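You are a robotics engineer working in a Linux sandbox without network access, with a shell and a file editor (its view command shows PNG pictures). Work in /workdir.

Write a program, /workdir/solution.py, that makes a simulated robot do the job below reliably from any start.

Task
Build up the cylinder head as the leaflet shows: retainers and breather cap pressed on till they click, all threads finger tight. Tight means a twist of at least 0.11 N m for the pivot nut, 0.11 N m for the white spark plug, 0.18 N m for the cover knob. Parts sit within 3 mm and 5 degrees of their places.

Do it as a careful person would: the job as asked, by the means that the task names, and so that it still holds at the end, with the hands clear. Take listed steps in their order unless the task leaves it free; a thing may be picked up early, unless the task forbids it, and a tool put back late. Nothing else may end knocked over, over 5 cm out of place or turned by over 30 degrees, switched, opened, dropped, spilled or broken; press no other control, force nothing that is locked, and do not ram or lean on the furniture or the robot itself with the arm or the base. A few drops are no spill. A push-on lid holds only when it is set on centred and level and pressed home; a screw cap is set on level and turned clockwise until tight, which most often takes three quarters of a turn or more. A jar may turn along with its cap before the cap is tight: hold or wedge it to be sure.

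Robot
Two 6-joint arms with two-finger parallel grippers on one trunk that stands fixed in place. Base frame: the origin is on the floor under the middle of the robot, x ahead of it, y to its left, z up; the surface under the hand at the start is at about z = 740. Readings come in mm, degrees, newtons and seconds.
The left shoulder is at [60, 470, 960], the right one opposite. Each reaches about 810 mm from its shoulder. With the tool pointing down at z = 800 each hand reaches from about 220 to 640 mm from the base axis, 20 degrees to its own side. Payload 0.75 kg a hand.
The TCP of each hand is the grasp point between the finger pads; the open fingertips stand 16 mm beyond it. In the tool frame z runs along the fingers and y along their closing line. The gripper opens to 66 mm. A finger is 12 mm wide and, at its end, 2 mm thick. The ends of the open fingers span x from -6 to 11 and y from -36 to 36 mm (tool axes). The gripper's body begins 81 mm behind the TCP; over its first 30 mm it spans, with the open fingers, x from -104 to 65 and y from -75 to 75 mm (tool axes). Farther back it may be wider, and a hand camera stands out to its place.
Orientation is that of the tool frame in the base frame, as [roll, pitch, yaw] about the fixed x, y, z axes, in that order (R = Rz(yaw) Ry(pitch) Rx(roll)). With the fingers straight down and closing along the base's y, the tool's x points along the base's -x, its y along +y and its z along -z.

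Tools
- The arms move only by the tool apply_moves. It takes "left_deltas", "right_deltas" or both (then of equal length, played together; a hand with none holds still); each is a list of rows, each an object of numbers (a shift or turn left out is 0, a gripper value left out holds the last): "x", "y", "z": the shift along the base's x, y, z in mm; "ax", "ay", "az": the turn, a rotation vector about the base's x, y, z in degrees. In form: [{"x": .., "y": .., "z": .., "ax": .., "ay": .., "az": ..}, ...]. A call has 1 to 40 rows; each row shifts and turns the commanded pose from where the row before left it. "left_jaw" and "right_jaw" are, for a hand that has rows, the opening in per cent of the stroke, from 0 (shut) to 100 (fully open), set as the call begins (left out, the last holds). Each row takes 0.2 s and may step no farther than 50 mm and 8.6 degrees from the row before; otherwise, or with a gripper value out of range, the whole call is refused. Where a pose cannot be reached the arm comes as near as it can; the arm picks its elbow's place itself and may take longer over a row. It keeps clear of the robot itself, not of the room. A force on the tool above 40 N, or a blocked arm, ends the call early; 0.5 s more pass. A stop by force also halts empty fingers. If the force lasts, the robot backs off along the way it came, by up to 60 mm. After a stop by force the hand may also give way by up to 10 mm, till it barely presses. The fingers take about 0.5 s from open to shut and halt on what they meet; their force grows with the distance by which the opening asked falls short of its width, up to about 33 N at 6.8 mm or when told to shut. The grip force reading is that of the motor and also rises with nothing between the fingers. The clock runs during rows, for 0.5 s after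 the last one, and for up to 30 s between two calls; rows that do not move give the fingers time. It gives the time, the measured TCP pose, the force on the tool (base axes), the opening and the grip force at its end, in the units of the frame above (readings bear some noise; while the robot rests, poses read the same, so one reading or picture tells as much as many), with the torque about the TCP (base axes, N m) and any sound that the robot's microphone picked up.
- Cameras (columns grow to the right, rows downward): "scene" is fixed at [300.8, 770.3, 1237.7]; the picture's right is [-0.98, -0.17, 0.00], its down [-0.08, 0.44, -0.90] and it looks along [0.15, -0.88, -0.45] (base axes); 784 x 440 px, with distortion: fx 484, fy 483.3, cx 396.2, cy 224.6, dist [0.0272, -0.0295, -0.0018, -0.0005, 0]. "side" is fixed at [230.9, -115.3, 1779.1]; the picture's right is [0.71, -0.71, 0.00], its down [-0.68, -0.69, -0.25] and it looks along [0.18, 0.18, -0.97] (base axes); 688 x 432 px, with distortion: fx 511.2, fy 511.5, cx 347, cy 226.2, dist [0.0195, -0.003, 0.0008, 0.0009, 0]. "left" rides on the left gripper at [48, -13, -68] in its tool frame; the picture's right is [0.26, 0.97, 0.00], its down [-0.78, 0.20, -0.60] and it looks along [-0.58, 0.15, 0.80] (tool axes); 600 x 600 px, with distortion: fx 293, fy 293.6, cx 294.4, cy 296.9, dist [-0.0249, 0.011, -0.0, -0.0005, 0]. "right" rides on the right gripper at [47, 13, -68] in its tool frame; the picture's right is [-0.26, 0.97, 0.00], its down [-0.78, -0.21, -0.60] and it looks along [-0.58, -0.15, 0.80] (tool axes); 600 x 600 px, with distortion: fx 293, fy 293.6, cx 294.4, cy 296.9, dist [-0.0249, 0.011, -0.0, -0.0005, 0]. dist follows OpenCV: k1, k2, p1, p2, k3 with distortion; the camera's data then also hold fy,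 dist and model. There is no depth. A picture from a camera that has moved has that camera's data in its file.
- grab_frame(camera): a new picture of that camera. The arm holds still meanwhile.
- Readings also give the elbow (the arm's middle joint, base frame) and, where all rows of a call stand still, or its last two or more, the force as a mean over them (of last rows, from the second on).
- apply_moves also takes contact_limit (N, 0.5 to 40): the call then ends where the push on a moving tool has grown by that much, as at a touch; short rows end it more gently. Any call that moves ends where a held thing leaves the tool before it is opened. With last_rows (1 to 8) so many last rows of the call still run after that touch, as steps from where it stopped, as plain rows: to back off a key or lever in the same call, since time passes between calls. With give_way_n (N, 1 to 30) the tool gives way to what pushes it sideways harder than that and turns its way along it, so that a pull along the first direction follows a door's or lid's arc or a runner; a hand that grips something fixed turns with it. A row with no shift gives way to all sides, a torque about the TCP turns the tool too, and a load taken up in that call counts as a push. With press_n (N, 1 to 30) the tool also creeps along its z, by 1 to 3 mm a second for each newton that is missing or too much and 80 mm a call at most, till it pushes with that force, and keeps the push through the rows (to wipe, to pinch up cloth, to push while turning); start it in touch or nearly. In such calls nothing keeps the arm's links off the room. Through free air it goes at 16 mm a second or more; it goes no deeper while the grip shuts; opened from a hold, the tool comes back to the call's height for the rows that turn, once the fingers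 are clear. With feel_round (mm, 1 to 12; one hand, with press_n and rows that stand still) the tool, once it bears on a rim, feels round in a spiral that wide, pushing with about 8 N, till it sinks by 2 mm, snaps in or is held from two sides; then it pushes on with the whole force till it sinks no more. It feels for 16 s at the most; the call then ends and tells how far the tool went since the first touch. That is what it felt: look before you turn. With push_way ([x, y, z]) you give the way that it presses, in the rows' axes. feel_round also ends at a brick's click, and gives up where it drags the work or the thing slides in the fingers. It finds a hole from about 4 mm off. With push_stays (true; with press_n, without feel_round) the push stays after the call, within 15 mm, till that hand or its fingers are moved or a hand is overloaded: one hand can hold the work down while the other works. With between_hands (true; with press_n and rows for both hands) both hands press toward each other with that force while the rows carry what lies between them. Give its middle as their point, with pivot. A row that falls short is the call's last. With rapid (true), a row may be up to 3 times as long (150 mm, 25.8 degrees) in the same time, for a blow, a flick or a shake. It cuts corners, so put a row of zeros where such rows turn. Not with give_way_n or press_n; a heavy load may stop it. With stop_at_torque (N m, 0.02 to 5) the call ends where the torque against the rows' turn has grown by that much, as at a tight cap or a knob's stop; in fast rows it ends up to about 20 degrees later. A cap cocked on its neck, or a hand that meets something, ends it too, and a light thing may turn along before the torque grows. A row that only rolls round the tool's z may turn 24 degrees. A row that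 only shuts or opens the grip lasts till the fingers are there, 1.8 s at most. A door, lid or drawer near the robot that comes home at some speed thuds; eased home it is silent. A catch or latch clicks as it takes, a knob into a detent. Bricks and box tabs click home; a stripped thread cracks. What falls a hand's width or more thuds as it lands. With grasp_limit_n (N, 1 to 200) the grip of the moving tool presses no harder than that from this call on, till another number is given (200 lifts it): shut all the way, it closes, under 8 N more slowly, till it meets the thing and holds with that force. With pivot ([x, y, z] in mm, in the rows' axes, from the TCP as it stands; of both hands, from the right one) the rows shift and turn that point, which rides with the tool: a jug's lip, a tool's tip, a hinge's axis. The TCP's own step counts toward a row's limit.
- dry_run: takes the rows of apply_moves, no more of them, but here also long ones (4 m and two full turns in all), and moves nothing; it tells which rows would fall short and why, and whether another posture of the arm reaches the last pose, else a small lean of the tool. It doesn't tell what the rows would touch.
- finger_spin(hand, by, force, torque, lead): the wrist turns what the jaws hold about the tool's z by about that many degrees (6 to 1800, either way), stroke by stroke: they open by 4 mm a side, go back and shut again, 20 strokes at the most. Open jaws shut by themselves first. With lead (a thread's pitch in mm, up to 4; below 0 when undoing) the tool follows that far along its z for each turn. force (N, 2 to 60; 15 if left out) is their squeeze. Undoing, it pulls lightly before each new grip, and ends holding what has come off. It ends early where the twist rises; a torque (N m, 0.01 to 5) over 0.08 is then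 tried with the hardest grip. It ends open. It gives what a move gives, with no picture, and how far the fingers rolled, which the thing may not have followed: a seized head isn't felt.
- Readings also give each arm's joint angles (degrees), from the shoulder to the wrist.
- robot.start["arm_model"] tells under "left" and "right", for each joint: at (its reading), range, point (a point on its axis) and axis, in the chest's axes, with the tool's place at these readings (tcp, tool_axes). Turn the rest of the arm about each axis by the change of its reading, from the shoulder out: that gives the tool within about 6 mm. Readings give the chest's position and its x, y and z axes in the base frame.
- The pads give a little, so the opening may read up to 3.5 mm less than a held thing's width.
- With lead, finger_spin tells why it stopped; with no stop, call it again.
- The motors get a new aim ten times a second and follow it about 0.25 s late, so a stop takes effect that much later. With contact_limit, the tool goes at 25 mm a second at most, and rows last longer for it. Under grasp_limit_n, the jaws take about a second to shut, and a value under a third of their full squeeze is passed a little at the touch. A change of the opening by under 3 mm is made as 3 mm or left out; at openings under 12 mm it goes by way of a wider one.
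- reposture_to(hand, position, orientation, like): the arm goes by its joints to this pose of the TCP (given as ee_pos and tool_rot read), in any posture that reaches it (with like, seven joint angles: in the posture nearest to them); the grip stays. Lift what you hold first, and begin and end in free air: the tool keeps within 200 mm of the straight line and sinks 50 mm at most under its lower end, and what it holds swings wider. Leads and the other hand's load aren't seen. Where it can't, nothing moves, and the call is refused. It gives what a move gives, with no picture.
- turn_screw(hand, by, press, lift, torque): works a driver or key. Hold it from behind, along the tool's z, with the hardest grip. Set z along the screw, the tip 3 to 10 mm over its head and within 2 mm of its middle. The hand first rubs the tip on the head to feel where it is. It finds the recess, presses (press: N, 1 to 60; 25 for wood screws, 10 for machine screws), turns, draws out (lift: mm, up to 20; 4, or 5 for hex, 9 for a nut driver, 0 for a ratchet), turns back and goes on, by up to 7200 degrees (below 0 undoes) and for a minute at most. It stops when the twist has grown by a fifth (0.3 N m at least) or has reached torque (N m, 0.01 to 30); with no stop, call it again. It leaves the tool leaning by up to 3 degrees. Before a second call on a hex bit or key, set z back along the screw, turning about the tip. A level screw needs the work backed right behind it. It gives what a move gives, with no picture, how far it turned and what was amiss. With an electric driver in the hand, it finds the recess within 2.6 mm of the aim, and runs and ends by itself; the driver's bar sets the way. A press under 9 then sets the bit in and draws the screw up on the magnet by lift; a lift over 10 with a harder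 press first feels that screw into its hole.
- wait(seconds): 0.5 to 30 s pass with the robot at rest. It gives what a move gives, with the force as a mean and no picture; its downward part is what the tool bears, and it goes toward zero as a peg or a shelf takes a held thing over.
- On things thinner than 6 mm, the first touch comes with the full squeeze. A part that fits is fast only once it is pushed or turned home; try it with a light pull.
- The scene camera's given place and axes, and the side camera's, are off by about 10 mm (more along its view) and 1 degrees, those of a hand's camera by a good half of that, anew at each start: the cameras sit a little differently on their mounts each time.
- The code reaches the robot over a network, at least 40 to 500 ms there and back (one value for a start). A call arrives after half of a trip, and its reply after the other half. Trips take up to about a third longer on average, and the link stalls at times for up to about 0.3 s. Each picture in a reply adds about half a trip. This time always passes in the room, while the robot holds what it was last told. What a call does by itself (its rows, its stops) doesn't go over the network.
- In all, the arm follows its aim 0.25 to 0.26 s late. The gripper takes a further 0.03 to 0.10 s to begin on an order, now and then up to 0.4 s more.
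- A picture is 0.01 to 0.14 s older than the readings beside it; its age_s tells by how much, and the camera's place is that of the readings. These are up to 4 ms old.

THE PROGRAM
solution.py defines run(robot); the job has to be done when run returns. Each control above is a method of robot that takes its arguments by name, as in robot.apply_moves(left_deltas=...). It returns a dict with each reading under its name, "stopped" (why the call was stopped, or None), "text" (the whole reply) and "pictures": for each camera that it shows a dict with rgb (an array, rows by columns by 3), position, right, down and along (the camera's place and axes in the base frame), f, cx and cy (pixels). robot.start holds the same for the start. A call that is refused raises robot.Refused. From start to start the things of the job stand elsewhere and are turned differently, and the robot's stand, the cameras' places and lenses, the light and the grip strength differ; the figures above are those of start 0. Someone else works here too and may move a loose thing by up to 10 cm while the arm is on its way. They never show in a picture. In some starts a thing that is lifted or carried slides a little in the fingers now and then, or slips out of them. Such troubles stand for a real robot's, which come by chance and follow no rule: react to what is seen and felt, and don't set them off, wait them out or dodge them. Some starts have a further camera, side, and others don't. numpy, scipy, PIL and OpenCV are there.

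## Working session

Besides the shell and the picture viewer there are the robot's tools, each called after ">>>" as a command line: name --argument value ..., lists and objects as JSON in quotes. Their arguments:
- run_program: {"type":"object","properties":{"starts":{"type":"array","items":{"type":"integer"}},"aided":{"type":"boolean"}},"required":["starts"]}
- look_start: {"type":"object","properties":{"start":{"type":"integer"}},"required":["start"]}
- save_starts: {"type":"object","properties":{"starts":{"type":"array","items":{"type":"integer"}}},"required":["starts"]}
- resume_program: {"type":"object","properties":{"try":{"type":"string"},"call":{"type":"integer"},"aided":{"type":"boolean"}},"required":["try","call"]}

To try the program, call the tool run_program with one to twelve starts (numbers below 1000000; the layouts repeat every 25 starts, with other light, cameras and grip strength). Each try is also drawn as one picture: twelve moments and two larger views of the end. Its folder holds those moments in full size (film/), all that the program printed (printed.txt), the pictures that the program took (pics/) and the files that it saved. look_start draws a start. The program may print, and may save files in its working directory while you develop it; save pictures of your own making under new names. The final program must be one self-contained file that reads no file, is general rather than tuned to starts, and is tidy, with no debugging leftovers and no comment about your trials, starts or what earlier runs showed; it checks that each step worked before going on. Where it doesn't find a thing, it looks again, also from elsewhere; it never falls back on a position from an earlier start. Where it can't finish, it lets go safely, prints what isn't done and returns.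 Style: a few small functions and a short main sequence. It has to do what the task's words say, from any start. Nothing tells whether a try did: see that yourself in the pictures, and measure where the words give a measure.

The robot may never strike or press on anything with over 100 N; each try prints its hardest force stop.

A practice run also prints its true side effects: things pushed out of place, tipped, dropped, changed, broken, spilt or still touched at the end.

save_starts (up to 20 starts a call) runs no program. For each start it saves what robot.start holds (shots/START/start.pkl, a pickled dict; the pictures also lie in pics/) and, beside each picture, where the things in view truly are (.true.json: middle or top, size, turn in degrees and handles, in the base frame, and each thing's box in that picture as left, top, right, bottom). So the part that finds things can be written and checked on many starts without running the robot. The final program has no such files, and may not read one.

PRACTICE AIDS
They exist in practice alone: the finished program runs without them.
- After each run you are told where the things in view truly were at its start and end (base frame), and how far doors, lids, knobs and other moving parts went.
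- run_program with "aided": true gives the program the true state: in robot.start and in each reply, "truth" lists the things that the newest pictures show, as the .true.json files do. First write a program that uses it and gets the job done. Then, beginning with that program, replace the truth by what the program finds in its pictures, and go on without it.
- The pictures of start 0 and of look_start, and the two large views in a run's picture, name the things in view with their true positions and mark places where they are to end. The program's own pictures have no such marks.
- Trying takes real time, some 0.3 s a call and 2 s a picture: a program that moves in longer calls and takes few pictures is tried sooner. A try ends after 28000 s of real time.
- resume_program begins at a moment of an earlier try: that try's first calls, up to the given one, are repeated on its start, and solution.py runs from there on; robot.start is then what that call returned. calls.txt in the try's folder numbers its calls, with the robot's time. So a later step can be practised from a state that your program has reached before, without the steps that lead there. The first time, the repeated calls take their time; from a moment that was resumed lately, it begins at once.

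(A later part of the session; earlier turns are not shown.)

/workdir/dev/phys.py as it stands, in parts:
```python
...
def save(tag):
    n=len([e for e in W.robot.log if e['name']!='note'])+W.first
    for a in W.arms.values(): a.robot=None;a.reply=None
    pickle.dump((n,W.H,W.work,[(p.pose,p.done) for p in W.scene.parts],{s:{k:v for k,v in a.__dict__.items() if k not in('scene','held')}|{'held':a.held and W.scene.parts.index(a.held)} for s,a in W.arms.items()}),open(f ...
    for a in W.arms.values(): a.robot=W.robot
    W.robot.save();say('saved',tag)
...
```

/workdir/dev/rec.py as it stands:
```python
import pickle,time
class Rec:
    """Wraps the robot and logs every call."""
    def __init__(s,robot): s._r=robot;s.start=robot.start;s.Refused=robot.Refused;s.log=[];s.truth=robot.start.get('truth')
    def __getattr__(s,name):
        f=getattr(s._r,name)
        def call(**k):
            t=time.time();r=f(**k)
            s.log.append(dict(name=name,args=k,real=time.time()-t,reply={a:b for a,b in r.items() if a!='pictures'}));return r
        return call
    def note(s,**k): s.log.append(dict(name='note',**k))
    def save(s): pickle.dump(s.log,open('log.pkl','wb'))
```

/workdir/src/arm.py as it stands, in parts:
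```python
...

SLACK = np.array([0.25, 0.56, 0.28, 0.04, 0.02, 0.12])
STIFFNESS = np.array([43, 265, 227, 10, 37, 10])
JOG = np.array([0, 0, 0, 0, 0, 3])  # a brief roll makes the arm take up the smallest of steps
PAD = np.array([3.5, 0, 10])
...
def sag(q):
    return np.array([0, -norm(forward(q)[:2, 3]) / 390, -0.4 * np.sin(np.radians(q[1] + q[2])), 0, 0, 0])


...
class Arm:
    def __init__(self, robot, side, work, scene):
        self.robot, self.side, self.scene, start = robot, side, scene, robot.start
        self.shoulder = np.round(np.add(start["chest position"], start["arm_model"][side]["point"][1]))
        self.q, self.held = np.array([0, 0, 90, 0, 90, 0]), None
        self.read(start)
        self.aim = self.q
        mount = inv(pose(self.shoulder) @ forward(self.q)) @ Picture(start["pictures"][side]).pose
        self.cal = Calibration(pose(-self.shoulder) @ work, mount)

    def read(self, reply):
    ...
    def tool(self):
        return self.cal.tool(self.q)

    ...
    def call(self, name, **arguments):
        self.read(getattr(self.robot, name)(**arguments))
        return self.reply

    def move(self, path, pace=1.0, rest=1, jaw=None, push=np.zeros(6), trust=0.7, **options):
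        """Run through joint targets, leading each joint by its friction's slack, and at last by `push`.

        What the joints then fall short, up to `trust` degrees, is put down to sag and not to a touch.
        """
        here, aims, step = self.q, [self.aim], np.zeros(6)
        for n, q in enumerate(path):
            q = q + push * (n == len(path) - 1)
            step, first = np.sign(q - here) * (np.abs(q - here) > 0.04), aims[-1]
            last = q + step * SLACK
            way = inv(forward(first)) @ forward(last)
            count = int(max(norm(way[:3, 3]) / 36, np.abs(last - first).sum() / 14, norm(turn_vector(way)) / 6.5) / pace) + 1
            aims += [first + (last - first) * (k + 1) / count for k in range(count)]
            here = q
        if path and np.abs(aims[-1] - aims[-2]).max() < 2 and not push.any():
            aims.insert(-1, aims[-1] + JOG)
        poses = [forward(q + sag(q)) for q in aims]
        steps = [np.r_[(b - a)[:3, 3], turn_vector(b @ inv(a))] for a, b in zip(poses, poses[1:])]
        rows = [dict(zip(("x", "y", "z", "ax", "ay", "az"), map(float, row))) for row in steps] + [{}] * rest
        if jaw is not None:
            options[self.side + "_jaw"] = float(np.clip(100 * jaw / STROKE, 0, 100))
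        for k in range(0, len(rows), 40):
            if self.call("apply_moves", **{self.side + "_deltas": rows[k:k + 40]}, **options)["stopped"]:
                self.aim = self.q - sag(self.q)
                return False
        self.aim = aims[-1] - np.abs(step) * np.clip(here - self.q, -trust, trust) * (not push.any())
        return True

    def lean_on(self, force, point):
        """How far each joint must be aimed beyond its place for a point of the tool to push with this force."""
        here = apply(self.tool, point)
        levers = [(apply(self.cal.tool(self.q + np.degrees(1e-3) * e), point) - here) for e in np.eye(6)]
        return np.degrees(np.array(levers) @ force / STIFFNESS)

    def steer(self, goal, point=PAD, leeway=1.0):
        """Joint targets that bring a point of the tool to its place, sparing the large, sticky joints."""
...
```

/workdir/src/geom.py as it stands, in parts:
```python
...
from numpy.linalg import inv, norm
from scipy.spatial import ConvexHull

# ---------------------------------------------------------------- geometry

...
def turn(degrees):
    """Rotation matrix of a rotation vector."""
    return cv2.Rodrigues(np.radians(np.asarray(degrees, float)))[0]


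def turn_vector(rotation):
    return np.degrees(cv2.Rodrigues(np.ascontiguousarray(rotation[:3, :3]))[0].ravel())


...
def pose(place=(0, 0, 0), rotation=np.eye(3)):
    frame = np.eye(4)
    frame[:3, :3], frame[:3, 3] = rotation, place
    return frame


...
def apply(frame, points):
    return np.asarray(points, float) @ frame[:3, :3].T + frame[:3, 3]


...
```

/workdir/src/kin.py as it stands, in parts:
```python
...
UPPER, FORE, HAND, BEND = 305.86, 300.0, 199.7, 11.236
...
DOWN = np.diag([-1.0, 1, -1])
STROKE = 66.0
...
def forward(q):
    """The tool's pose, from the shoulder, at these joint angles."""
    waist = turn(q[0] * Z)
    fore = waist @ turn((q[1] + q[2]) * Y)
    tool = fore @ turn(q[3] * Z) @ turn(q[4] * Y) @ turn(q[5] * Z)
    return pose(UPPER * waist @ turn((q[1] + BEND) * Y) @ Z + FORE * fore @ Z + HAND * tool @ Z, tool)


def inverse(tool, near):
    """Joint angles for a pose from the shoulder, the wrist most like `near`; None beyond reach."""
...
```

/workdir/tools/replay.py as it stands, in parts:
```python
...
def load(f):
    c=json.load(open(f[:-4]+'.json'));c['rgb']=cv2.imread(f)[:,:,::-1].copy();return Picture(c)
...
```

```bash
cd /workdir; cat > tools/ikfit.py <<'E'
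import sys,pickle,glob; sys.path[:0]=['/workdir/src']
from arm import *
np.set_printoptions(suppress=True,linewidth=200,precision=3,sign=' ',floatmode='fixed')
def FJ(q):
    R=np.eye(3);ax=[];pts=[];p=np.zeros(3)
    W=turn(q[0]*Z);e=UPPER*W@turn((q[1]+BEND)*Y)@Z;F=W@turn((q[1]+q[2])*Y);w=e+FORE*F@Z;G=F@turn(q[3]*Z);T=G@turn(q[4]*Y)@turn(q[5]*Z);p=w+HAND*T@Z
    ax=np.array([Z,W@Y,W@Y,F@Z,G@Y,T@Z]);pts=np.array([0*Z,0*Z,e,w,w,w])
    return p,T,np.vstack([np.cross(ax,p-pts).T/1000,ax.T])
D=[]
for d in sorted(glob.glob('runs/015*')):
    O=pickle.load(open(d+'/out.pkl','rb'));L=[e for e in pickle.load(open(d+'/log.pkl','rb')) if e['name'] in('apply_moves','wait')]
    for side in('left','right'):
        E=[e for e in O if e[1]==side and len(e)==8];c0=[e for e in O if e[1]==side and e[0]=='rep'][0]
        T=forward(c0[2]);seq=[]
        for e,l in zip(E,L):
            tg=[]
            for r in l['args'].get(side+'_deltas',[]):
                for k in range(2): T=pose(T[:3,3]+np.array([r.get(k,0) for k in 'xyz'])/2,turn(np.array([r.get(k,0) for k in('ax','ay','az')])/2)@T[:3,:3]);tg.append(T)
            seq.append((tg+[T]*5,e[2],e[3],e[0]))
        D.append((c0[2],c0[3],seq))
def aims(lam,tp,tr,w,N):
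    out=[]
    for c0,q0,seq in D:
        a=c0.copy();o=[]
        for tg,c,q,tag in seq:
            tr_=[]
            for T in tg:
                for it in range(N):
                    p,R,J=FJ(a);e=np.r_[(T[:3,3]-p)/1000,np.radians(turn_vector(T[:3,:3]@R.T))]
                    if norm(e[:3])<tp/1000 and norm(e[3:])<np.radians(tr): break
                    J[3:]*=w;e[3:]*=w;a=a+np.degrees(J.T@np.linalg.solve(J@J.T+lam**2*np.eye(6),e))
                tr_.append(a)
            o.append(np.array(tr_))
        out.append(o)
    return out
def score(A,show=False):
    res=[];best=[]
    for j in range(6):
        rs=[]
        for s in np.arange(0,.8,.04):
            R=[]
            for (c0,q0,seq),o in zip(D,A):
                x=None;r=[]
                for (tg,c,q,tag),tr in zip(seq,o):
                    if x is None: x=tr[0][j]
                    for a in tr[:,j]: x=min(max(x,a-s),a+s)
                    r.append(q[j]-x)
                r=np.array(r);P=np.array([c[2]<70 for _,c,_,_ in seq]);R.append(np.r_[r[~P][2:]-r[~P][2:].mean(),r[P]-r[P].mean()])
            rs.append((np.concatenate(R).std(),s))
        res.append(min(rs)[0]);best.append(min(rs)[1])
    return np.array(res),np.array(best)
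if __name__=='__main__':
  print('exact',*score(aims(1e-4,.001,.001,1,3)))
  for lam,tp,tr,w in itertools.product((.01,.05,.1),(1,2),(.5,1.1),(.3,1)):
    print(lam,tp,tr,w,*score(aims(lam,tp,tr,w,30)),flush=True)
E
time python tools/ikfit.py
```

```text
exact [ 0.104  0.198  0.345  0.111  0.256  0.164] [ 0.200  0.640  0.360  0.080  0.120  0.240]
0.01 1 0.5 0.3 [ 0.104  0.191  0.329  0.112  0.250  0.166] [ 0.200  0.640  0.360  0.080  0.080  0.240]
0.01 1 0.5 1 [ 0.104  0.191  0.330  0.112  0.251  0.166] [ 0.200  0.640  0.360  0.080  0.080  0.240]
0.01 1 1.1 0.3 [ 0.104  0.191  0.329  0.112  0.250  0.189] [ 0.200  0.640  0.360  0.080  0.080  0.200]
0.01 1 1.1 1 [ 0.104  0.191  0.330  0.112  0.251  0.189] [ 0.200  0.640  0.360  0.080  0.080  0.200]
0.01 2 0.5 0.3 [ 0.104  0.191  0.329  0.112  0.250  0.166] [ 0.200  0.640  0.360  0.080  0.080  0.240]
0.01 2 0.5 1 [ 0.104  0.191  0.330  0.112  0.251  0.166] [ 0.200  0.640  0.360  0.080  0.080  0.240]
0.01 2 1.1 0.3 [ 0.104  0.191  0.329  0.112  0.250  0.189] [ 0.200  0.640  0.360  0.080  0.080  0.200]
0.01 2 1.1 1 [ 0.104  0.191  0.330  0.112  0.251  0.189] [ 0.200  0.640  0.360  0.080  0.080  0.200]
0.05 1 0.5 0.3 [ 0.100  0.172  0.319  0.106  0.241  0.158] [ 0.240  0.600  0.280  0.120  0.040  0.200]
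0.05 1 0.5 1 [ 0.101  0.176  0.315  0.112  0.245  0.164] [ 0.240  0.640  0.280  0.080  0.080  0.200]
0.05 1 1.1 0.3 [ 0.100  0.172  0.319  0.108  0.241  0.185] [ 0.240  0.600  0.280  0.120  0.040  0.200]
0.05 1 1.1 1 [ 0.101  0.176  0.315  0.112  0.245  0.188] [ 0.240  0.640  0.280  0.080  0.080  0.200]
0.05 2 0.5 0.3 [ 0.100  0.187  0.356  0.105  0.258  0.158] [ 0.240  0.600  0.240  0.120  0.040  0.200]
0.05 2 0.5 1 [ 0.101  0.176  0.316  0.112  0.243  0.164] [ 0.240  0.640  0.280  0.080  0.080  0.200]
0.05 2 1.1 0.3 [ 0.100  0.187  0.356  0.108  0.258  0.185] [ 0.240  0.600  0.240  0.120  0.040  0.200]
0.05 2 1.1 1 [ 0.101  0.176  0.316  0.112  0.243  0.188] [ 0.240  0.640  0.280  0.080  0.080  0.200]
0.1 1 0.5 0.3 [ 0.104  0.161  0.355  0.105  0.248  0.171] [ 0.280  0.560  0.200  0.120  0.000  0.080]
0.1 1 0.5 1 [ 0.098  0.160  0.326  0.112  0.242  0.161] [ 0.240  0.600  0.280  0.080  0.080  0.200]
0.1 1 1.1 0.3 [ 0.104  0.161  0.355  0.106  0.249  0.201] [ 0.280  0.560  0.200  0.120  0.000  0.080]
0.1 1 1.1 1 [ 0.098  0.160  0.326  0.112  0.242  0.186] [ 0.240  0.600  0.280  0.080  0.080  0.200]
0.1 2 0.5 0.3 [ 0.116  0.207  0.467  0.103  0.301  0.171] [ 0.280  0.520  0.000  0.120  0.000  0.080]
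0.1 2 0.5 1 [ 0.108  0.172  0.382  0.111  0.248  0.161] [ 0.280  0.560  0.120  0.080  0.000  0.200]
0.1 2 1.1 0.3 [ 0.129  0.207  0.468  0.103  0.303  0.200] [ 0.320  0.520  0.000  0.160  0.000  0.080]
0.1 2 1.1 1 [ 0.108  0.172  0.383  0.111  0.248  0.186] [ 0.280  0.560  0.120  0.080  0.000  0.200]
real	0m14.583s
user	0m14.638s
sys	0m0.083s
```

```bash
cd /workdir; cat > tools/ikfit2.py <<'E'
from ikfit import *
np.set_printoptions(precision=2)
for d,side in(('runs/015_start3','left'),('runs/015_start11','right')):
    O=pickle.load(open(d+'/out.pkl','rb'));E=[e for e in O if e[1]==side and len(e)==8];c=None
    for e in E:
        p,R,J=FJ(e[2]);S=np.degrees(np.linalg.inv(J))/1000
        dp=(e[3]-e[2])[4]-np.clip(e[7][1],-.1,.1)/.646
        if c is not None and e[0]!='wait':
            T0,T1=forward(c),forward(e[2]);w0,w1=[T[:3,3]-HAND*T[:3,2] for T in(T0,T1)]
            print(f'{e[0]:6} tcp step',(T1-T0)[:3,3],'wrist step',w1-w0,'rot',turn_vector(T1@inv(T0)),f'dp {dp:5.2f} radial {dp/S[4,0]:5.1f}  Fx {e[6][0]:5.1f} Fz {e[6][2]:5.1f}',(e[3]-e[2])[1:3])
        c=e[2]
    print(S[:,0],S[:,2])
E
python tools/ikfit2.py
```

```text
plain  tcp step [-2.59 -2.40 -5.16] wrist step [ 0.38  0.00 -5.20] rot [-0.69  0.85  0.03] dp -0.35 radial  -3.9  Fx   2.2 Fz   3.4 [ 0.47  0.07]
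jog    tcp step [ 5.73 -0.35 -4.94] wrist step [ 6.59 -0.46 -4.95] rot [ 0.03  0.25 -0.07] dp -0.40 radial  -4.3  Fx  -5.6 Fz   0.6 [ 0.46  0.98]
shake  tcp step [ 1.97 -2.88 -0.03] wrist step [-0.01 -2.90  0.00] rot [-0.00 -0.58 -0.53] dp -0.23 radial  -2.4  Fx  -2.7 Fz   0.4 [ 0.55  0.80]
plain  tcp step [-1.96  6.43 -1.79] wrist step [-0.70  6.47 -1.80] rot [-0.01  0.36  0.21] dp -0.07 radial  -0.8  Fx  -0.2 Fz   0.6 [ 0.56  0.43]
jog    tcp step [ 3.84 -2.04 -3.89] wrist step [ 5.85  1.61 -4.01] rot [-1.06  0.56 -0.60] dp -0.18 radial  -1.8  Fx  -8.3 Fz   0.5 [ 0.46  1.04]
shake  tcp step [ 0.38 -7.59  0.42] wrist step [ 0.18 -7.68  0.42] rot [ 0.00 -0.09 -1.02] dp -0.29 radial  -3.0  Fx  -5.2 Fz  -1.2 [ 0.50  0.99]
plain  tcp step [-0.00  0.11 -0.00] wrist step [ 0.00 -0.00  0.00] rot [ 0.04  0.00  0.10] dp -0.34 radial  -3.5  Fx  -2.6 Fz  -0.3 [ 0.49  1.00]
jog    tcp step [ 0.53 -2.62 -3.09] wrist step [ 1.04 -4.02 -3.07] rot [ 0.40  0.15  0.03] dp -0.22 radial  -2.3  Fx  -5.7 Fz  -0.6 [ 0.34  0.97]
shake  tcp step [-2.30  1.70 -2.04] wrist step [-0.84  0.01 -2.06] rot [ 0.46  0.41 -0.67] dp -0.09 radial  -0.9  Fx  -1.3 Fz   1.7 [ 0.41  0.56]
plain  tcp step [-4.13 -4.97 18.79] wrist step [-7.09 -4.94 18.87] rot [-0.03 -0.86 -0.70] dp -0.07 radial  -0.8  Fx   4.3 Fz  -2.0 [ 1.40  0.62]
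jog    tcp step [-1.55  2.48 -1.49] wrist step [-0.49  2.43 -1.51] rot [ 0.02  0.31  0.32] dp -0.35 radial  -3.8  Fx  10.5 Fz   0.5 [ 1.34  0.37]
shake  tcp step [ -1.37   1.65 -10.10] wrist step [  0.63  -0.01 -10.14] rot [ 0.47  0.57 -0.15] dp  0.26 radial   2.8  Fx   0.1 Fz   1.6 [ 0.56  0.16]
plain  tcp step [-3.33 -1.05 -8.98] wrist step [ 1.27 -0.03 -9.20] rot [-0.27  1.32  0.44] dp -0.16 radial  -1.7  Fx   2.1 Fz   3.0 [ 0.40  0.02]
jog    tcp step [-0.88  0.02 -1.23] wrist step [-0.54  0.01 -1.25] rot [ 0.04  0.11  0.69] dp -0.17 radial  -1.8  Fx   1.3 Fz   3.1 [ 0.49  0.07]
shake  tcp step [-0.26  3.21  6.61] wrist step [-2.30  3.34  6.72] rot [-0.01 -0.58  0.44] dp  0.18 radial   1.9  Fx   5.1 Fz  -1.8 [ 1.39  0.10]
plain  tcp step [-0.82 10.51 -7.32] wrist step [ 2.66  9.76 -7.51] rot [ 0.28  1.01  1.20] dp  0.30 radial   3.1  Fx  -1.6 Fz   2.1 [ 0.47  0.06]
jog    tcp step [ 0.58  0.00  6.89] wrist step [-2.67 -0.02  7.08] rot [ 0.01 -0.94  0.00] dp  0.18 radial   1.9  Fx   4.4 Fz  -1.3 [ 1.42  0.10]
shake  tcp step [  9.53   3.35  18.23] wrist step [-2.98 -0.13 18.46] rot [ 1.00 -3.59  0.29] dp  0.43 radial   4.9  Fx  -2.5 Fz  -4.0 [ 1.50  0.78]
big    tcp step [136.63  -5.57  -0.89] wrist step [139.02  -3.43  -0.86] rot [-0.61  0.69 -0.04] dp -0.89 radial  -2.7  Fx -18.0 Fz  -3.2 [-0.10  2.40]
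plain  tcp step [-3.00  7.25 -2.55] wrist step [ 0.02  7.29 -2.57] rot [-0.01  0.87  0.79] dp -0.08 radial  -0.3  Fx  -6.4 Fz  -0.2 [ 0.74  0.68]
jog    tcp step [ 0.00  0.00  0.00] wrist step [ 0.00  0.00  0.00] rot [ 0.00  0.00  0.00] dp -0.37 radial  -1.2  Fx   2.2 Fz   0.7 [ 0.72  0.76]
shake  tcp step [ 1.99 -2.87  0.00] wrist step [ 0.00  0.00  0.00] rot [-0.83 -0.58 -0.62] dp  0.49 radial   1.5  Fx -14.6 Fz  -1.9 [ 0.77  0.65]
plain  tcp step [ -6.41  -8.41 -30.93] wrist step [  6.55  -8.67 -31.42] rot [ 0.01  3.70 -1.80] dp -0.06 radial  -0.2  Fx   2.7 Fz   3.0 [ 0.47  0.29]
jog    tcp step [  0.37 -14.60  13.75] wrist step [ -4.04 -11.52  13.95] rot [-0.95 -1.29 -1.14] dp  0.63 radial   2.0  Fx  -3.1 Fz  -3.7 [ 2.11  0.27]
shake  tcp step [ 0.11 -8.00 -1.79] wrist step [-0.19 -5.07 -1.88] rot [-0.86 -0.10 -0.48] dp -0.09 radial  -0.3  Fx  15.6 Fz  -0.6 [ 1.99  0.29]
plain  tcp step [-1.10  3.78 -1.69] wrist step [ 1.11 -0.04 -1.67] rot [ 1.07  0.62 -0.60] dp -0.43 radial  -1.4  Fx  10.2 Fz  -1.2 [ 1.60  0.73]
jog    tcp step [ 0.43 16.77 -0.03] wrist step [  0.28  15.01   0.01] rot [ 0.59 -0.01  1.51] dp -0.37 radial  -1.2  Fx   4.3 Fz  -1.4 [ 1.55  0.77]
shake  tcp step [ 2.20 -0.01 23.30] wrist step [-6.67  0.04 23.61] rot [-0.01 -2.55  0.00] dp -0.24 radial  -0.8  Fx   9.3 Fz  -0.8 [ 1.90  0.78]
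plain  tcp step [ -2.27   0.01 -15.53] wrist step [  4.56  -0.02 -15.73] rot [-0.00  1.95 -0.50] dp -0.28 radial  -0.9  Fx  -7.1 Fz   0.3 [ 0.32  0.81]
jog    tcp step [  3.05   2.72  11.78] wrist step [-2.70  3.49 11.95] rot [-0.19 -1.63  1.07] dp  0.43 radial   1.4  Fx  -8.4 Fz  -1.5 [ 1.40  0.37]
shake  tcp step [-0.09 -6.93  0.00] wrist step [-0.04 -6.97  0.00] rot [ 0.00  0.00 -0.71] dp  0.16 radial   0.5  Fx   6.6 Fz   1.0 [ 1.41 -0.11]
plain  tcp step [-1.66 -4.59  8.93] wrist step [-3.73 -4.58  8.96] rot [ 0.01 -0.57  1.27] dp  0.93 radial   3.1  Fx   5.7 Fz  -3.0 [ 2.70 -0.64]
jog    tcp step [ 0.96  4.98  0.03] wrist step [ 0.09  6.41  0.00] rot [-0.41 -0.24  0.66] dp -0.12 radial  -0.4  Fx  14.7 Fz  -0.3 [ 2.13  0.16]
[ 0.00  0.35 -0.65 -0.00  0.30 -0.01] [-0.00  0.01 -0.21 -0.00  0.20 -0.01]
plain  tcp step [-0.05  5.86 -0.15] wrist step [ 0.02  5.86 -0.15] rot [-0.00  0.02  0.56] dp  0.00 radial   0.0  Fx   2.5 Fz   2.1 [ 0.50  0.12]
jog    tcp step [-1.71 -1.12 -8.48] wrist step [ 3.36  0.05 -8.55] rot [-0.33  1.45  0.12] dp -0.06 radial  -0.7  Fx   1.7 Fz   2.3 [ 0.47  0.26]
shake  tcp step [ 1.56  1.03  0.81] wrist step [ 0.31  1.02  0.84] rot [ 0.01 -0.36  0.14] dp  0.08 radial   0.9  Fx  -0.9 Fz   0.3 [ 0.49  0.42]
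plain  tcp step [-3.31  2.33 -2.81] wrist step [ 1.07  2.45 -2.94] rot [-0.02  1.26  0.57] dp  0.02 radial   0.2  Fx  -0.1 Fz   1.8 [ 0.14  0.52]
jog    tcp step [ 4.72 -8.38 17.99] wrist step [-4.62 -7.20 18.15] rot [-0.34 -2.68 -0.26] dp -0.18 radial  -2.1  Fx   1.6 Fz  -3.0 [ 1.32  1.25]
shake  tcp step [ -6.07   6.83 -10.85] wrist step [ -1.36   5.56 -10.87] rot [ 0.37  1.36  0.63] dp -0.03 radial  -0.3  Fx   3.4 Fz   0.6 [ 0.86  0.46]
plain  tcp step [-0.02  0.87 -0.00] wrist step [ 0.00  0.00  0.00] rot [ 0.26  0.01  0.39] dp -0.04 radial  -0.4  Fx   2.8 Fz   0.1 [ 0.90  0.43]
jog    tcp step [ 0.00  0.00  0.00] wrist step [ 0.00  0.00  0.00] rot [ 0.00  0.00  0.06] dp  0.48 radial   5.6  Fx  -3.4 Fz  -0.8 [ 0.85  0.47]
shake  tcp step [ 3.51  0.06  4.88] wrist step [ 0.44  0.01  4.91] rot [ 0.02 -0.88 -0.10] dp  0.27 radial   3.1  Fx  -5.8 Fz  -3.1 [ 1.09  0.82]
plain  tcp step [ 2.49 -1.11 -6.19] wrist step [ 2.48  0.05 -6.20] rot [-0.33 -0.00  0.06] dp  0.07 radial   0.8  Fx  -7.4 Fz   0.7 [ 0.50  0.80]
jog    tcp step [  6.78   0.49  13.73] wrist step [-2.84 -0.05 13.53] rot [ 0.18 -2.77 -1.01] dp -0.30 radial  -3.5  Fx  -1.0 Fz  -4.0 [ 1.57  1.27]
shake  tcp step [-1.19 -2.87 -1.21] wrist step [-0.38 -1.59 -1.19] rot [-0.34  0.23 -0.76] dp -0.34 radial  -4.0  Fx   3.9 Fz  -1.9 [ 1.49  0.89]
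plain  tcp step [-4.88 -6.17 -4.81] wrist step [-1.61 -8.61 -4.69] rot [ 0.75  0.93 -1.44] dp  0.15 radial   1.7  Fx   4.9 Fz  -0.7 [ 1.51  0.01]
jog    tcp step [ 0.01  0.78  0.00] wrist step [ 0.00  0.00  0.00] rot [ 0.21 -0.00  0.63] dp  0.05 radial   0.6  Fx   3.4 Fz  -1.6 [ 1.47  0.12]
shake  tcp step [ 0.73 -1.81  0.02] wrist step [-0.01 -1.79  0.00] rot [ 0.00 -0.21 -0.25] dp  0.03 radial   0.4  Fx   6.6 Fz  -1.6 [ 1.43  0.16]
plain  tcp step [ 0.57 -0.72 -1.90] wrist step [ 1.32 -0.01 -1.88] rot [-0.20  0.21  0.00] dp -0.18 radial  -2.1  Fx   6.5 Fz   0.3 [ 1.06  0.33]
jog    tcp step [-5.74 -3.80 -3.07] wrist step [-1.55  0.02 -3.04] rot [-1.10  1.21  0.41] dp -0.13 radial  -1.6  Fx   5.1 Fz   0.5 [ 1.16  0.09]
shake  tcp step [ 0.64 -0.01  9.97] wrist step [-4.12  0.04  9.89] rot [-0.01 -1.37  0.00] dp  0.36 radial   4.4  Fx   3.3 Fz  -2.6 [ 1.65  0.13]
big    tcp step [141.97   7.72  -7.94] wrist step [147.50   4.20  -7.83] rot [ 1.00  1.59  0.29] dp -0.10 radial  -0.3  Fx -14.3 Fz  -1.4 [ 0.63  1.06]
plain  tcp step [ -3.21  10.23 -15.37] wrist step [  3.41   9.64 -15.48] rot [ 0.18  1.90  0.86] dp -0.38 radial  -1.2  Fx   2.6 Fz   2.1 [ 0.42  0.65]
jog    tcp step [ 0.73 -8.38 -7.33] wrist step [ 3.35 -7.01 -7.44] rot [-0.42  0.75 -0.71] dp -0.45 radial  -1.3  Fx -16.2 Fz  -2.3 [ 0.27  1.64]
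shake  tcp step [ -1.33 -11.95   0.06] wrist step [ -0.08 -12.77   0.00] rot [ 0.19  0.36 -0.90] dp  0.01 radial   0.0  Fx -19.0 Fz  -2.4 [ 0.51  1.21]
plain  tcp step [-3.22  0.06 -4.53] wrist step [-0.08  0.00 -4.72] rot [ 0.02  0.90  0.00] dp -0.44 radial  -1.3  Fx   4.4 Fz   2.9 [ 0.47  0.76]
jog    tcp step [ 4.34  1.33  6.12] wrist step [ 0.09 -0.00  6.36] rot [ 0.38 -1.22 -0.01] dp  0.05 radial   0.2  Fx -17.1 Fz  -2.5 [ 0.57  1.23]
shake  tcp step [-0.03 -1.65 -0.00] wrist step [-0.00 -0.07  0.00] rot [-0.45  0.01 -0.01] dp -0.47 radial  -1.4  Fx   0.5 Fz   1.2 [ 0.83  0.92]
plain  tcp step [ 0.09  7.50  0.00] wrist step [ 0.09  7.63  0.00] rot [ 0.02  0.00  1.26] dp -0.05 radial  -0.1  Fx  -4.7 Fz   0.6 [ 0.90  0.70]
jog    tcp step [  3.79   0.63  20.79] wrist step [-5.93  0.03 21.01] rot [ 0.18 -2.79  0.31] dp  0.57 radial   1.7  Fx  -4.4 Fz  -4.9 [ 2.07  0.56]
shake  tcp step [-2.38 10.93  0.01] wrist step [-0.06 10.96  0.00] rot [-0.01  0.67 -0.33] dp -0.20 radial  -0.6  Fx  12.7 Fz  -0.8 [ 1.92  0.56]
plain  tcp step [-1.22 -9.85  7.07] wrist step [-3.59 -8.40  7.08] rot [-0.42 -0.68 -1.51] dp  0.54 radial   1.7  Fx  10.6 Fz  -1.8 [ 2.45 -0.22]
jog    tcp step [ -4.63 -13.30  -3.90] wrist step [ -0.09 -15.43  -3.94] rot [ 0.60  1.30 -1.57] dp  0.54 radial   1.8  Fx   4.2 Fz  -2.3 [ 2.21  0.08]
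shake  tcp step [-1.63 -1.79 -4.57] wrist step [ 0.03 -1.86 -4.61] rot [ 0.01  0.48 -0.24] dp -0.17 radial  -0.6  Fx  19.9 Fz   0.2 [ 2.19  0.16]
plain  tcp step [ 0.00  0.00  0.00] wrist step [ 0.00  0.00  0.00] rot [ 0.02 -0.00  0.72] dp  0.29 radial   1.0  Fx   7.3 Fz  -1.4 [ 2.09  0.29]
jog    tcp step [-0.51  1.31 -8.57] wrist step [ 2.55 -0.08 -8.70] rot [ 0.39  0.88 -0.29] dp -0.13 radial  -0.4  Fx   0.0 Fz   0.5 [ 1.08  0.41]
[ 0.00  0.35 -0.66  0.00  0.31  0.01] [ 0.00 -0.00 -0.19  0.00  0.19  0.00]
```

```bash
cd /workdir; python - <<'E'
import re
s=open('src/arm.py').read()
s=s.replace("SLACK = np.array([0.25, 0.56, 0.28, 0.04, 0.02, 0.12])","SLACK = np.array([0.22, 0.54, 0.32, 0.08, 0.05, 0.2])")
s=s.replace("return np.array([0, -norm(forward(q)[:2, 3]) / 390, -0.4 * np.sin(np.radians(q[1] + q[2])), 0, 0, 0])","return np.array([0, -norm(forward(q)[:2, 3]) / 445, -0.6 * np.sin(np.radians(q[1] + q[2])), 0, 0, 0])")
s=s.replace("        self.aim = self.q\n","        self.aim, self.bias, self.command = self.q, np.zeros(6), None\n")
a=s.index("    def move(");b=s.index("    def lean_on")
s=s[:a]+'''    def anchor(self):
        """Moves are relative to a commanded pose that no reading shows; this sets it to a known one."""
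        self.aim, self.command = self.q, forward(self.q + sag(self.q))
        turns = Rotation.from_matrix(self.command[:3, :3]).as_euler("xyz", degrees=True)
        self.call("reposture_to", hand=self.side, position=list(self.command[:3, 3] + self.shoulder),
                  orientation=list(turns), like=self.reply[self.side + "_joint angles"])

    def move(self, path, pace=1.0, rest=1, jaw=None, push=np.zeros(6), learn=0.4, jog=True, **options):
        """Run through joint targets, leading each joint by its friction's slack, and at last by `push`.

        The share `learn` of what the joints then fall short is put down to sag and not to a touch.
        """
        here, aims, step = self.q, [self.aim], np.zeros(6)
        for n, q in enumerate(path):
            q = q + push * (n == len(path) - 1)
            step, first = np.sign(q - here) * (np.abs(q - here) > 0.04), aims[-1]
            last = q + step * SLACK
            way = inv(forward(first)) @ forward(last)
            count = int(max(norm(way[:3, 3]) / 36, np.abs(last - first).sum() / 14, norm(turn_vector(way)) / 6.5) / pace) + 1
            aims += [first + (last - first) * (k + 1) / count for k in range(count)]
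            here = q
        if jog and path and np.abs(aims[-1] - aims[-2]).max() < 2 and not push.any():
            aims.insert(-1, aims[-1] + JOG)
        poses = [self.command] + [forward(q + sag(q) + self.bias) for q in aims[1:]]
        steps = [np.r_[(b - a)[:3, 3], turn_vector(b @ inv(a))] for a, b in zip(poses, poses[1:])]
        rows = [dict(zip(("x", "y", "z", "ax", "ay", "az"), map(float, row))) for row in steps] + [{}] * rest
        if jaw is not None:
            options[self.side + "_jaw"] = float(np.clip(100 * jaw / STROKE, 0, 100))
        for k in range(0, len(rows), 40):
            if self.call("apply_moves", **{self.side + "_deltas": rows[k:k + 40]}, **options)["stopped"]:
                self.aim, self.command = self.q - sag(self.q), forward(self.q)
                return False
        self.aim, self.command = aims[-1], poses[-1]
        if path and not push.any():
            self.bias = np.clip(self.bias + learn * np.clip(here - self.q, -1, 1), -1, 1)
        return True

'''+s[b:]
s=s.replace("trust=9","learn=0").replace("trust=2","learn=0.2")
open('src/arm.py','w').write(s)
s=open('src/geom.py').read()
s=s.replace("from scipy.spatial import ConvexHull\n","from scipy.spatial import ConvexHull\nfrom scipy.spatial.transform import Rotation\n");open('src/geom.py','w').write(s)
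s=open('dev/phys.py').read().replace('trust=0','learn=0');open('dev/phys.py','w').write(s)
E
cat > solution.py <<'E'
import sys; sys.path.insert(0,'/workdir/dev')
from phys import *
import arm as AM
def run(robot):
    robot=Rec(robot);A={s:Arm(robot,s,np.eye(4),None) for s in('left','right')};out=[]
    seed=int(abs(robot.start['left_force'][0]*1000+robot.start['right_ee_pos'][0]*10));rng=np.random.default_rng(seed)
    def posture(r,z,lean,tilt):
        T=pose((r,0,z),turn(lean*Y)@turn(tilt*X)@DOWN);T[:3,3]+=HAND*T[:3,2];return inverse(T,np.array([0,0,0,0,90,0]))
    try:
      for s,a in A.items():
        a.anchor();out.append(('anchor',a.q-a.aim))
        for r in rng.permutation([350,470,530,565]):
            q=posture(r,175,-rng.uniform(0,20),rng.uniform(-10,10));q[5]=rng.uniform(-60,60);a.move([q],rest=2,learn=.2);out.append(('big',r,a.q-q))
            T=a.cal.tool(q)
            for n in range(6):
                jog=bool(n%2);learn=rng.choice([.15,.4,.7]);goal=pose(np.r_[rng.normal(size=2)*1.5,-rng.uniform(0,6)]if n%3 else(0,0,8))@T;T=goal;m=[]
                for k in range(4):
                    t=a.steer(goal,PAD,1.2);q0=a.q;a.move([t],jog=jog,learn=learn);m.append((turn(-a.q[0]*Z)@(apply(a.tool,PAD)-apply(goal,PAD)),t-q0,a.q-t,a.bias))
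                out.append(('servo',r,jog,learn,m))
    finally: pickle.dump(out,open('out.pkl','wb'));robot.save()
E
```

```text
(no output)
```

>>> run_program --starts '[3,11,30,7]' --aided true

```text
start 3: the program ran to its end; ended at 234 s after 202 calls; force stops 0; side effects: none; picture: runs/016_start3/film.png
truly, at the start (base frame, mm): valve spring middle [290.0, 207.0, 761.0], turned 69.0 degrees; push rod middle [485.0, 250.0, 797.0], turned -90.0 degrees; rocker arm middle [533.0, 294.0, 756.0], turned -118.0 degrees; valve spring middle [275.0, 22.0, 761.0], turned -178.0 degrees; push rod middle [485.0, 300.0, 797.0], turned -90.0 degrees; rocker arm middle [370.0, 252.0, 757.0], turned -163.0 degrees; cork gasket middle [330.0, -65.0, 760.0], turned -90.0 degrees; rocker cover middle [338.0, -186.0, 783.0], turned 1.0 degrees; spring retainer middle [258.0, 97.0, 754.0], turned 1.0 degrees; pivot nut middle [375.0, 358.0, 757.0], turned 21.0 degrees; spring retainer middle [452.0, 244.0, 754.0], turned -170.0 degrees; pivot nut middle [462.0, 412.0, 757.0], turned 70.0 degrees; white spark plug middle [541.0, -4.0, 751.0], turned -5.0 degrees; cover knob middle [536.0, -147.0, 753.0], turned -127.0 degrees; breather cap middle [553.0, 64.0, 749.0], turned -2.0 degrees; cylinder head middle [405.0, 100.0, 824.0], turned -90.0 degrees
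truly, at the end (base frame, mm): valve spring middle [290.0, 207.0, 761.0], turned 69.0 degrees; push rod middle [485.0, 250.0, 797.0], turned -90.0 degrees; rocker arm middle [533.0, 294.0, 756.0], turned -118.0 degrees; valve spring middle [275.0, 22.0, 761.0], turned -178.0 degrees; push rod middle [485.0, 300.0, 797.0], turned -90.0 degrees; rocker arm middle [370.0, 252.0, 757.0], turned -163.0 degrees; cork gasket middle [330.0, -65.0, 760.0], turned -90.0 degrees; rocker cover middle [338.0, -186.0, 783.0], turned 1.0 degrees; spring retainer middle [258.0, 97.0, 754.0], turned 1.0 degrees; pivot nut middle [375.0, 358.0, 757.0], turned 21.0 degrees; spring retainer middle [452.0, 244.0, 754.0], turned -170.0 degrees; pivot nut middle [462.0, 412.0, 757.0], turned 70.0 degrees; white spark plug middle [541.0, -4.0, 751.0], turned -5.0 degrees; cover knob middle [536.0, -147.0, 753.0], turned -127.0 degrees; breather cap middle [553.0, 64.0, 749.0], turned -2.0 degrees; blue t-shirt middle [626.0, -416.0, 790.0], its own corners (two of the hem, then the upper outer ends) [[669.0, -317.0, 746.0], [651.0, -349.0, 745.0], [587.0, -319.0, 774.0], [601.0, -320.0, 748.0]], the middle of its top edge [605.0, -475.0, 822.0], 12% lying open

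start 11: the program ran to its end; ended at 261 s after 202 calls; force stops 0; side effects: none; picture: runs/016_start11/film.png
truly, at the start (base frame, mm): valve spring middle [299.0, -95.0, 761.0], turned -171.0 degrees; push rod middle [485.0, -50.0, 797.0], turned -90.0 degrees; rocker arm middle [372.0, -14.0, 757.0], turned 74.0 degrees; valve spring middle [473.0, -83.0, 761.0], turned 131.0 degrees; push rod middle [485.0, 0.0, 797.0], turned -90.0 degrees; rocker arm middle [443.0, 9.0, 757.0], turned 38.0 degrees; cork gasket middle [330.0, -365.0, 760.0], turned -90.0 degrees; rocker cover middle [474.0, -520.0, 783.0], turned 115.0 degrees; spring retainer middle [340.0, -79.0, 754.0], turned 22.0 degrees; pivot nut middle [387.0, 147.0, 757.0], turned 45.0 degrees; spring retainer middle [287.0, -249.0, 754.0], turned -178.0 degrees; pivot nut middle [362.0, 66.0, 757.0], turned 84.0 degrees; white spark plug middle [550.0, -207.0, 750.0], turned 48.0 degrees; cover knob middle [550.0, -351.0, 749.0], turned 15.0 degrees; breather cap middle [426.0, -408.0, 759.0], turned -53.0 degrees; cylinder head middle [405.0, -200.0, 824.0], turned -90.0 degrees
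truly, at the end (base frame, mm): valve spring middle [299.0, -95.0, 761.0], turned -171.0 degrees; push rod middle [485.0, -50.0, 797.0], turned -90.0 degrees; rocker arm middle [372.0, -14.0, 757.0], turned 74.0 degrees; valve spring middle [473.0, -83.0, 761.0], turned 131.0 degrees; push rod middle [485.0, 0.0, 797.0], turned -90.0 degrees; rocker arm middle [443.0, 9.0, 757.0], turned 38.0 degrees; cork gasket middle [330.0, -365.0, 760.0], turned -90.0 degrees; rocker cover middle [474.0, -520.0, 783.0], turned 115.0 degrees; spring retainer middle [340.0, -79.0, 754.0], turned 22.0 degrees; pivot nut middle [387.0, 147.0, 757.0], turned 45.0 degrees; spring retainer middle [287.0, -249.0, 754.0], turned -178.0 degrees; pivot nut middle [362.0, 66.0, 757.0], turned 84.0 degrees; white spark plug middle [550.0, -207.0, 750.0], turned 48.0 degrees; cover knob middle [550.0, -351.0, 749.0], turned 15.0 degrees; breather cap middle [426.0, -408.0, 759.0], turned -53.0 degrees; blue t-shirt middle [626.0, -717.0, 790.0], its own corners (two of the hem, then the upper outer ends) [[669.0, -618.0, 746.0], [650.0, -650.0, 745.0], [586.0, -620.0, 774.0], [601.0, -620.0, 748.0]], the middle of its top edge [605.0, -775.0, 822.0], 12% lying open

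start 30: the program ran to its end; ended at 261 s after 202 calls; force stops 0; side effects: none; picture: runs/016_start30/film.png
truly, at the start (base frame, mm): valve spring middle [294.0, -51.0, 761.0], turned -25.0 degrees; push rod middle [535.0, 0.0, 797.0], turned -90.0 degrees; rocker arm middle [408.0, -35.0, 757.0], turned -64.0 degrees; valve spring middle [407.0, 13.0, 761.0], turned 41.0 degrees; push rod middle [535.0, 50.0, 797.0], turned -90.0 degrees; rocker arm middle [503.0, 31.0, 757.0], turned -169.0 degrees; cork gasket middle [380.0, -315.0, 760.0], turned -90.0 degrees; rocker cover middle [486.0, -468.0, 783.0], turned -97.0 degrees; spring retainer middle [294.0, -180.0, 754.0], turned -38.0 degrees; pivot nut middle [418.0, 123.0, 757.0], turned -176.0 degrees; spring retainer middle [370.0, 69.0, 754.0], turned 6.0 degrees; pivot nut middle [403.0, 156.0, 757.0], turned 140.0 degrees; white spark plug middle [608.0, -311.0, 750.0], turned -25.0 degrees; cover knob middle [570.0, -155.0, 753.0], turned 123.0 degrees; breather cap middle [499.0, -318.0, 759.0], turned 45.0 degrees; cylinder head middle [455.0, -150.0, 824.0], turned -90.0 degrees
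truly, at the end (base frame, mm): valve spring middle [294.0, -51.0, 761.0], turned -25.0 degrees; push rod middle [535.0, 0.0, 797.0], turned -90.0 degrees; rocker arm middle [408.0, -35.0, 757.0], turned -64.0 degrees; valve spring middle [407.0, 13.0, 761.0], turned 41.0 degrees; push rod middle [535.0, 50.0, 797.0], turned -90.0 degrees; rocker arm middle [503.0, 31.0, 757.0], turned -169.0 degrees; cork gasket middle [380.0, -315.0, 760.0], turned -90.0 degrees; rocker cover middle [486.0, -468.0, 783.0], turned -97.0 degrees; spring retainer middle [294.0, -180.0, 754.0], turned -38.0 degrees; pivot nut middle [418.0, 123.0, 757.0], turned -176.0 degrees; spring retainer middle [370.0, 69.0, 754.0], turned 6.0 degrees; pivot nut middle [403.0, 156.0, 757.0], turned 140.0 degrees; white spark plug middle [608.0, -311.0, 750.0], turned -25.0 degrees; cover knob middle [570.0, -155.0, 753.0], turned 123.0 degrees; breather cap middle [499.0, -318.0, 759.0], turned 45.0 degrees; blue t-shirt middle [676.0, -667.0, 790.0], its own corners (two of the hem, then the upper outer ends) [[719.0, -568.0, 746.0], [700.0, -600.0, 745.0], [636.0, -570.0, 774.0], [651.0, -570.0, 748.0]], the middle of its top edge [655.0, -725.0, 822.0], 12% lying open

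start 7: the program ran to its end; ended at 255 s after 202 calls; force stops 0; side effects: none; picture: runs/016_start7/film.png
truly, at the start (base frame, mm): valve spring middle [294.0, -28.0, 761.0], turned 38.0 degrees; push rod middle [535.0, 50.0, 797.0], turned -90.0 degrees; rocker arm middle [493.0, 75.0, 757.0], turned 168.0 degrees; valve spring middle [447.0, 46.0, 761.0], turned -151.0 degrees; push rod middle [535.0, 100.0, 797.0], turned -90.0 degrees; rocker arm middle [289.0, 103.0, 757.0], turned -167.0 degrees; cork gasket middle [380.0, -265.0, 760.0], turned -90.0 degrees; rocker cover middle [549.0, -433.0, 782.0], turned -178.0 degrees; spring retainer middle [400.0, 24.0, 754.0], turned 31.0 degrees; pivot nut middle [356.0, 198.0, 757.0], turned -72.0 degrees; spring retainer middle [433.0, 93.0, 754.0], turned -66.0 degrees; pivot nut middle [370.0, 257.0, 757.0], turned 8.0 degrees; white spark plug middle [534.0, -215.0, 761.0], turned 77.0 degrees; cover knob middle [628.0, -143.0, 749.0], turned -146.0 degrees; breather cap middle [603.0, -240.0, 749.0], turned -64.0 degrees; cylinder head middle [455.0, -100.0, 824.0], turned -90.0 degrees
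truly, at the end (base frame, mm): valve spring middle [294.0, -28.0, 761.0], turned 38.0 degrees; push rod middle [535.0, 50.0, 797.0], turned -90.0 degrees; rocker arm middle [493.0, 75.0, 757.0], turned 168.0 degrees; valve spring middle [447.0, 46.0, 761.0], turned -151.0 degrees; push rod middle [535.0, 100.0, 797.0], turned -90.0 degrees; rocker arm middle [289.0, 103.0, 757.0], turned -167.0 degrees; cork gasket middle [380.0, -265.0, 760.0], turned -90.0 degrees; rocker cover middle [549.0, -433.0, 782.0], turned -178.0 degrees; spring retainer middle [400.0, 24.0, 754.0], turned 31.0 degrees; pivot nut middle [356.0, 198.0, 757.0], turned -72.0 degrees; spring retainer middle [433.0, 93.0, 754.0], turned -66.0 degrees; pivot nut middle [370.0, 257.0, 757.0], turned 8.0 degrees; white spark plug middle [534.0, -215.0, 761.0], turned 77.0 degrees; cover knob middle [628.0, -143.0, 749.0], turned -146.0 degrees; breather cap middle [603.0, -240.0, 749.0], turned -64.0 degrees; blue t-shirt middle [676.0, -617.0, 790.0], its own corners (two of the hem, then the upper outer ends) [[719.0, -518.0, 746.0], [700.0, -550.0, 745.0], [636.0, -520.0, 774.0], [651.0, -520.0, 748.0]], the middle of its top edge [655.0, -675.0, 822.0], 12% lying open
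```

```bash
cd /workdir; cat > tools/servo.py <<'E'
import sys,pickle,glob,numpy as np
np.set_printoptions(suppress=True,linewidth=200,precision=2,sign=' ',floatmode='fixed')
O=[e for d in sorted(glob.glob(sys.argv[1]+'*')) for e in pickle.load(open(d+'/out.pkl','rb'))]
print('anchor',np.array([e[1] for e in O if e[0]=='anchor']))
for r in(350,470,530,565): B=np.array([e[2] for e in O if e[0]=='big' and e[1]==r]);print('big',r,B.mean(0),B.std(0))
S=[e for e in O if e[0]=='servo']
for k in(1,2,3):
  for v in sorted(set(e[k] for e in S)):
    M=np.array([[m[0] for m in e[4]] for e in S if e[k]==v]);print(k,v,len(M),'rms per iteration',*np.sqrt((M**2).mean(0)),'ok',((np.linalg.norm(M[...,:2],axis=2)<.8)&(abs(M[...,2])<1.2)).mean(0))
D=np.array([[m[1],m[2]] for e in S for m in e[4] if e[1]<540])
for j in range(6):
    d,e=D[:,0,j],D[:,1,j];print(j,'still',(abs(d)<=.04).sum(),e[abs(d)<=.04].std().round(2),*[f'| {a}-{b}: n{m.sum()} over {(e*np.sign(d))[m].mean():.2f} sd {(e*np.sign(d))[m].std():.2f}' for a,b in((.04,.15),(.15,.4),(.4,5)) for m in[(abs(d)>a)&(abs(d)<=b)]])
print('bias',np.array([e[4][-1][3] for e in S]).mean(0),np.array([e[4][-1][3] for e in S]).std(0))
E
python tools/servo.py runs/016
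```

```text
anchor [[ 0.01 -0.03  0.03 -0.03  0.13  0.01]
 [-0.07  0.00  0.06  0.10  0.11 -0.06]
 [ 0.05  0.05 -0.06  0.00  0.01  0.05]
 [ 0.05  0.16 -0.27  0.03  0.25  0.05]
 [ 0.01  0.06 -0.13  0.03  0.29  0.01]
 [ 0.06 -0.26  0.37 -0.05 -0.19  0.06]
 [-0.02  0.09 -0.24  0.10  0.32  0.00]
 [-0.04 -0.06  0.09  0.14 -0.01 -0.06]]
big 350 [-0.02  0.03 -0.30  0.01  0.29 -0.02] [ 0.13  0.16  0.24  0.11  0.27  0.28]
big 470 [ 0.03 -0.08  0.14  0.05 -0.09 -0.37] [ 0.08  0.32  0.43  0.23  0.32  0.41]
big 530 [ 0.12 -0.21  0.29  0.07  0.03 -0.16] [ 0.27  0.32  0.37  0.23  0.32  0.32]
big 565 [-0.06 -0.29  0.38 -0.03 -0.14 -0.30] [ 0.07  0.29  0.53  0.12  0.42  0.27]
1 350 48 rms per iteration [ 0.70  0.54  1.12] [ 0.47  0.45  0.80] [ 0.53  0.46  0.77] [ 0.60  0.50  0.73] ok [ 0.46  0.75  0.73  0.56]
1 470 48 rms per iteration [ 0.87  0.55  1.72] [ 0.66  0.43  1.39] [ 0.67  0.45  0.87] [ 0.58  0.37  0.72] ok [ 0.27  0.60  0.56  0.69]
1 530 48 rms per iteration [ 0.86  0.48  2.85] [ 0.70  0.48  1.67] [ 0.75  0.55  1.26] [ 0.75  0.41  1.15] ok [ 0.17  0.38  0.29  0.52]
1 565 48 rms per iteration [ 0.86  0.56  2.73] [ 0.79  0.46  2.05] [ 0.80  0.54  1.67] [ 0.88  0.47  1.87] ok [ 0.21  0.33  0.27  0.25]
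2 False 96 rms per iteration [ 0.85  0.58  2.32] [ 0.70  0.47  1.78] [ 0.71  0.55  1.19] [ 0.69  0.44  1.20] ok [ 0.26  0.47  0.45  0.52]
2 True 96 rms per iteration [ 0.80  0.48  2.12] [ 0.63  0.44  1.27] [ 0.68  0.44  1.20] [ 0.73  0.44  1.22] ok [ 0.29  0.56  0.48  0.49]
3 0.15 59 rms per iteration [ 0.83  0.53  2.29] [ 0.68  0.41  1.91] [ 0.64  0.45  1.36] [ 0.67  0.44  1.24] ok [ 0.31  0.47  0.39  0.49]
3 0.4 59 rms per iteration [ 0.83  0.53  2.07] [ 0.65  0.47  1.49] [ 0.60  0.46  1.10] [ 0.66  0.42  0.78] ok [ 0.32  0.51  0.53  0.54]
3 0.7 74 rms per iteration [ 0.82  0.53  2.28] [ 0.67  0.48  1.24] [ 0.80  0.57  1.12] [ 0.78  0.46  1.45] ok [ 0.22  0.55  0.47  0.49]
0 still 571 0.03 | 0.04-0.15: n0 over nan sd nan | 0.15-0.4: n0 over nan sd nan | 0.4-5: n5 over -0.03 sd 0.05
1 still 249 0.04 | 0.04-0.15: n77 over -0.04 sd 0.12 | 0.15-0.4: n149 over -0.08 sd 0.17 | 0.4-5: n101 over -0.16 sd 0.22
2 still 567 0.11 | 0.04-0.15: n0 over nan sd nan | 0.15-0.4: n0 over nan sd nan | 0.4-5: n9 over -0.33 sd 0.25
3 still 117 0.1 | 0.04-0.15: n248 over 0.01 sd 0.13 | 0.15-0.4: n152 over 0.05 sd 0.16 | 0.4-5: n59 over -0.03 sd 0.18
4 still 87 0.19 | 0.04-0.15: n201 over 0.01 sd 0.20 | 0.15-0.4: n228 over -0.00 sd 0.22 | 0.4-5: n60 over -0.02 sd 0.23
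5 still 72 0.21 | 0.04-0.15: n149 over 0.11 sd 0.29 | 0.15-0.4: n236 over 0.04 sd 0.31 | 0.4-5: n119 over 0.02 sd 0.35
bias [-0.01  0.06 -0.09 -0.02 -0.02 -0.14] [ 0.05  0.18  0.28  0.10  0.18  0.17]/workdir/tools/servo.py:12: RuntimeWarning: Mean of empty slice.
  d,e=D[:,0,j],D[:,1,j];print(j,'still',(abs(d)<=.04).sum(),e[abs(d)<=.04].std().round(2),*[f'| {a}-{b}: n{m.sum()} over {(e*np.sign(d))[m].mean():.2f} sd {(e*np.sign(d))[m].std():.2f}' for a,b in((.04,.15),(.15,.4),(.4,5)) for m in[(abs(d)>a)&(abs(d)<=b)]])
numpy/_core/_methods.py:144: RuntimeWarning: invalid value encountered in scalar divide
  ret = ret.dtype.type(ret / rcount)
numpy/_core/_methods.py:222: RuntimeWarning: Degrees of freedom <= 0 for slice
  ret = _var(a, axis=axis, dtype=dtype, out=out, ddof=ddof,
numpy/_core/_methods.py:180: RuntimeWarning: invalid value encountered in divide
  arrmean = um.true_divide(arrmean, div, out=arrmean,
numpy/_core/_methods.py:214: RuntimeWarning: invalid value encountered in scalar divide
  ret = ret.dtype.type(ret / rcount)
```

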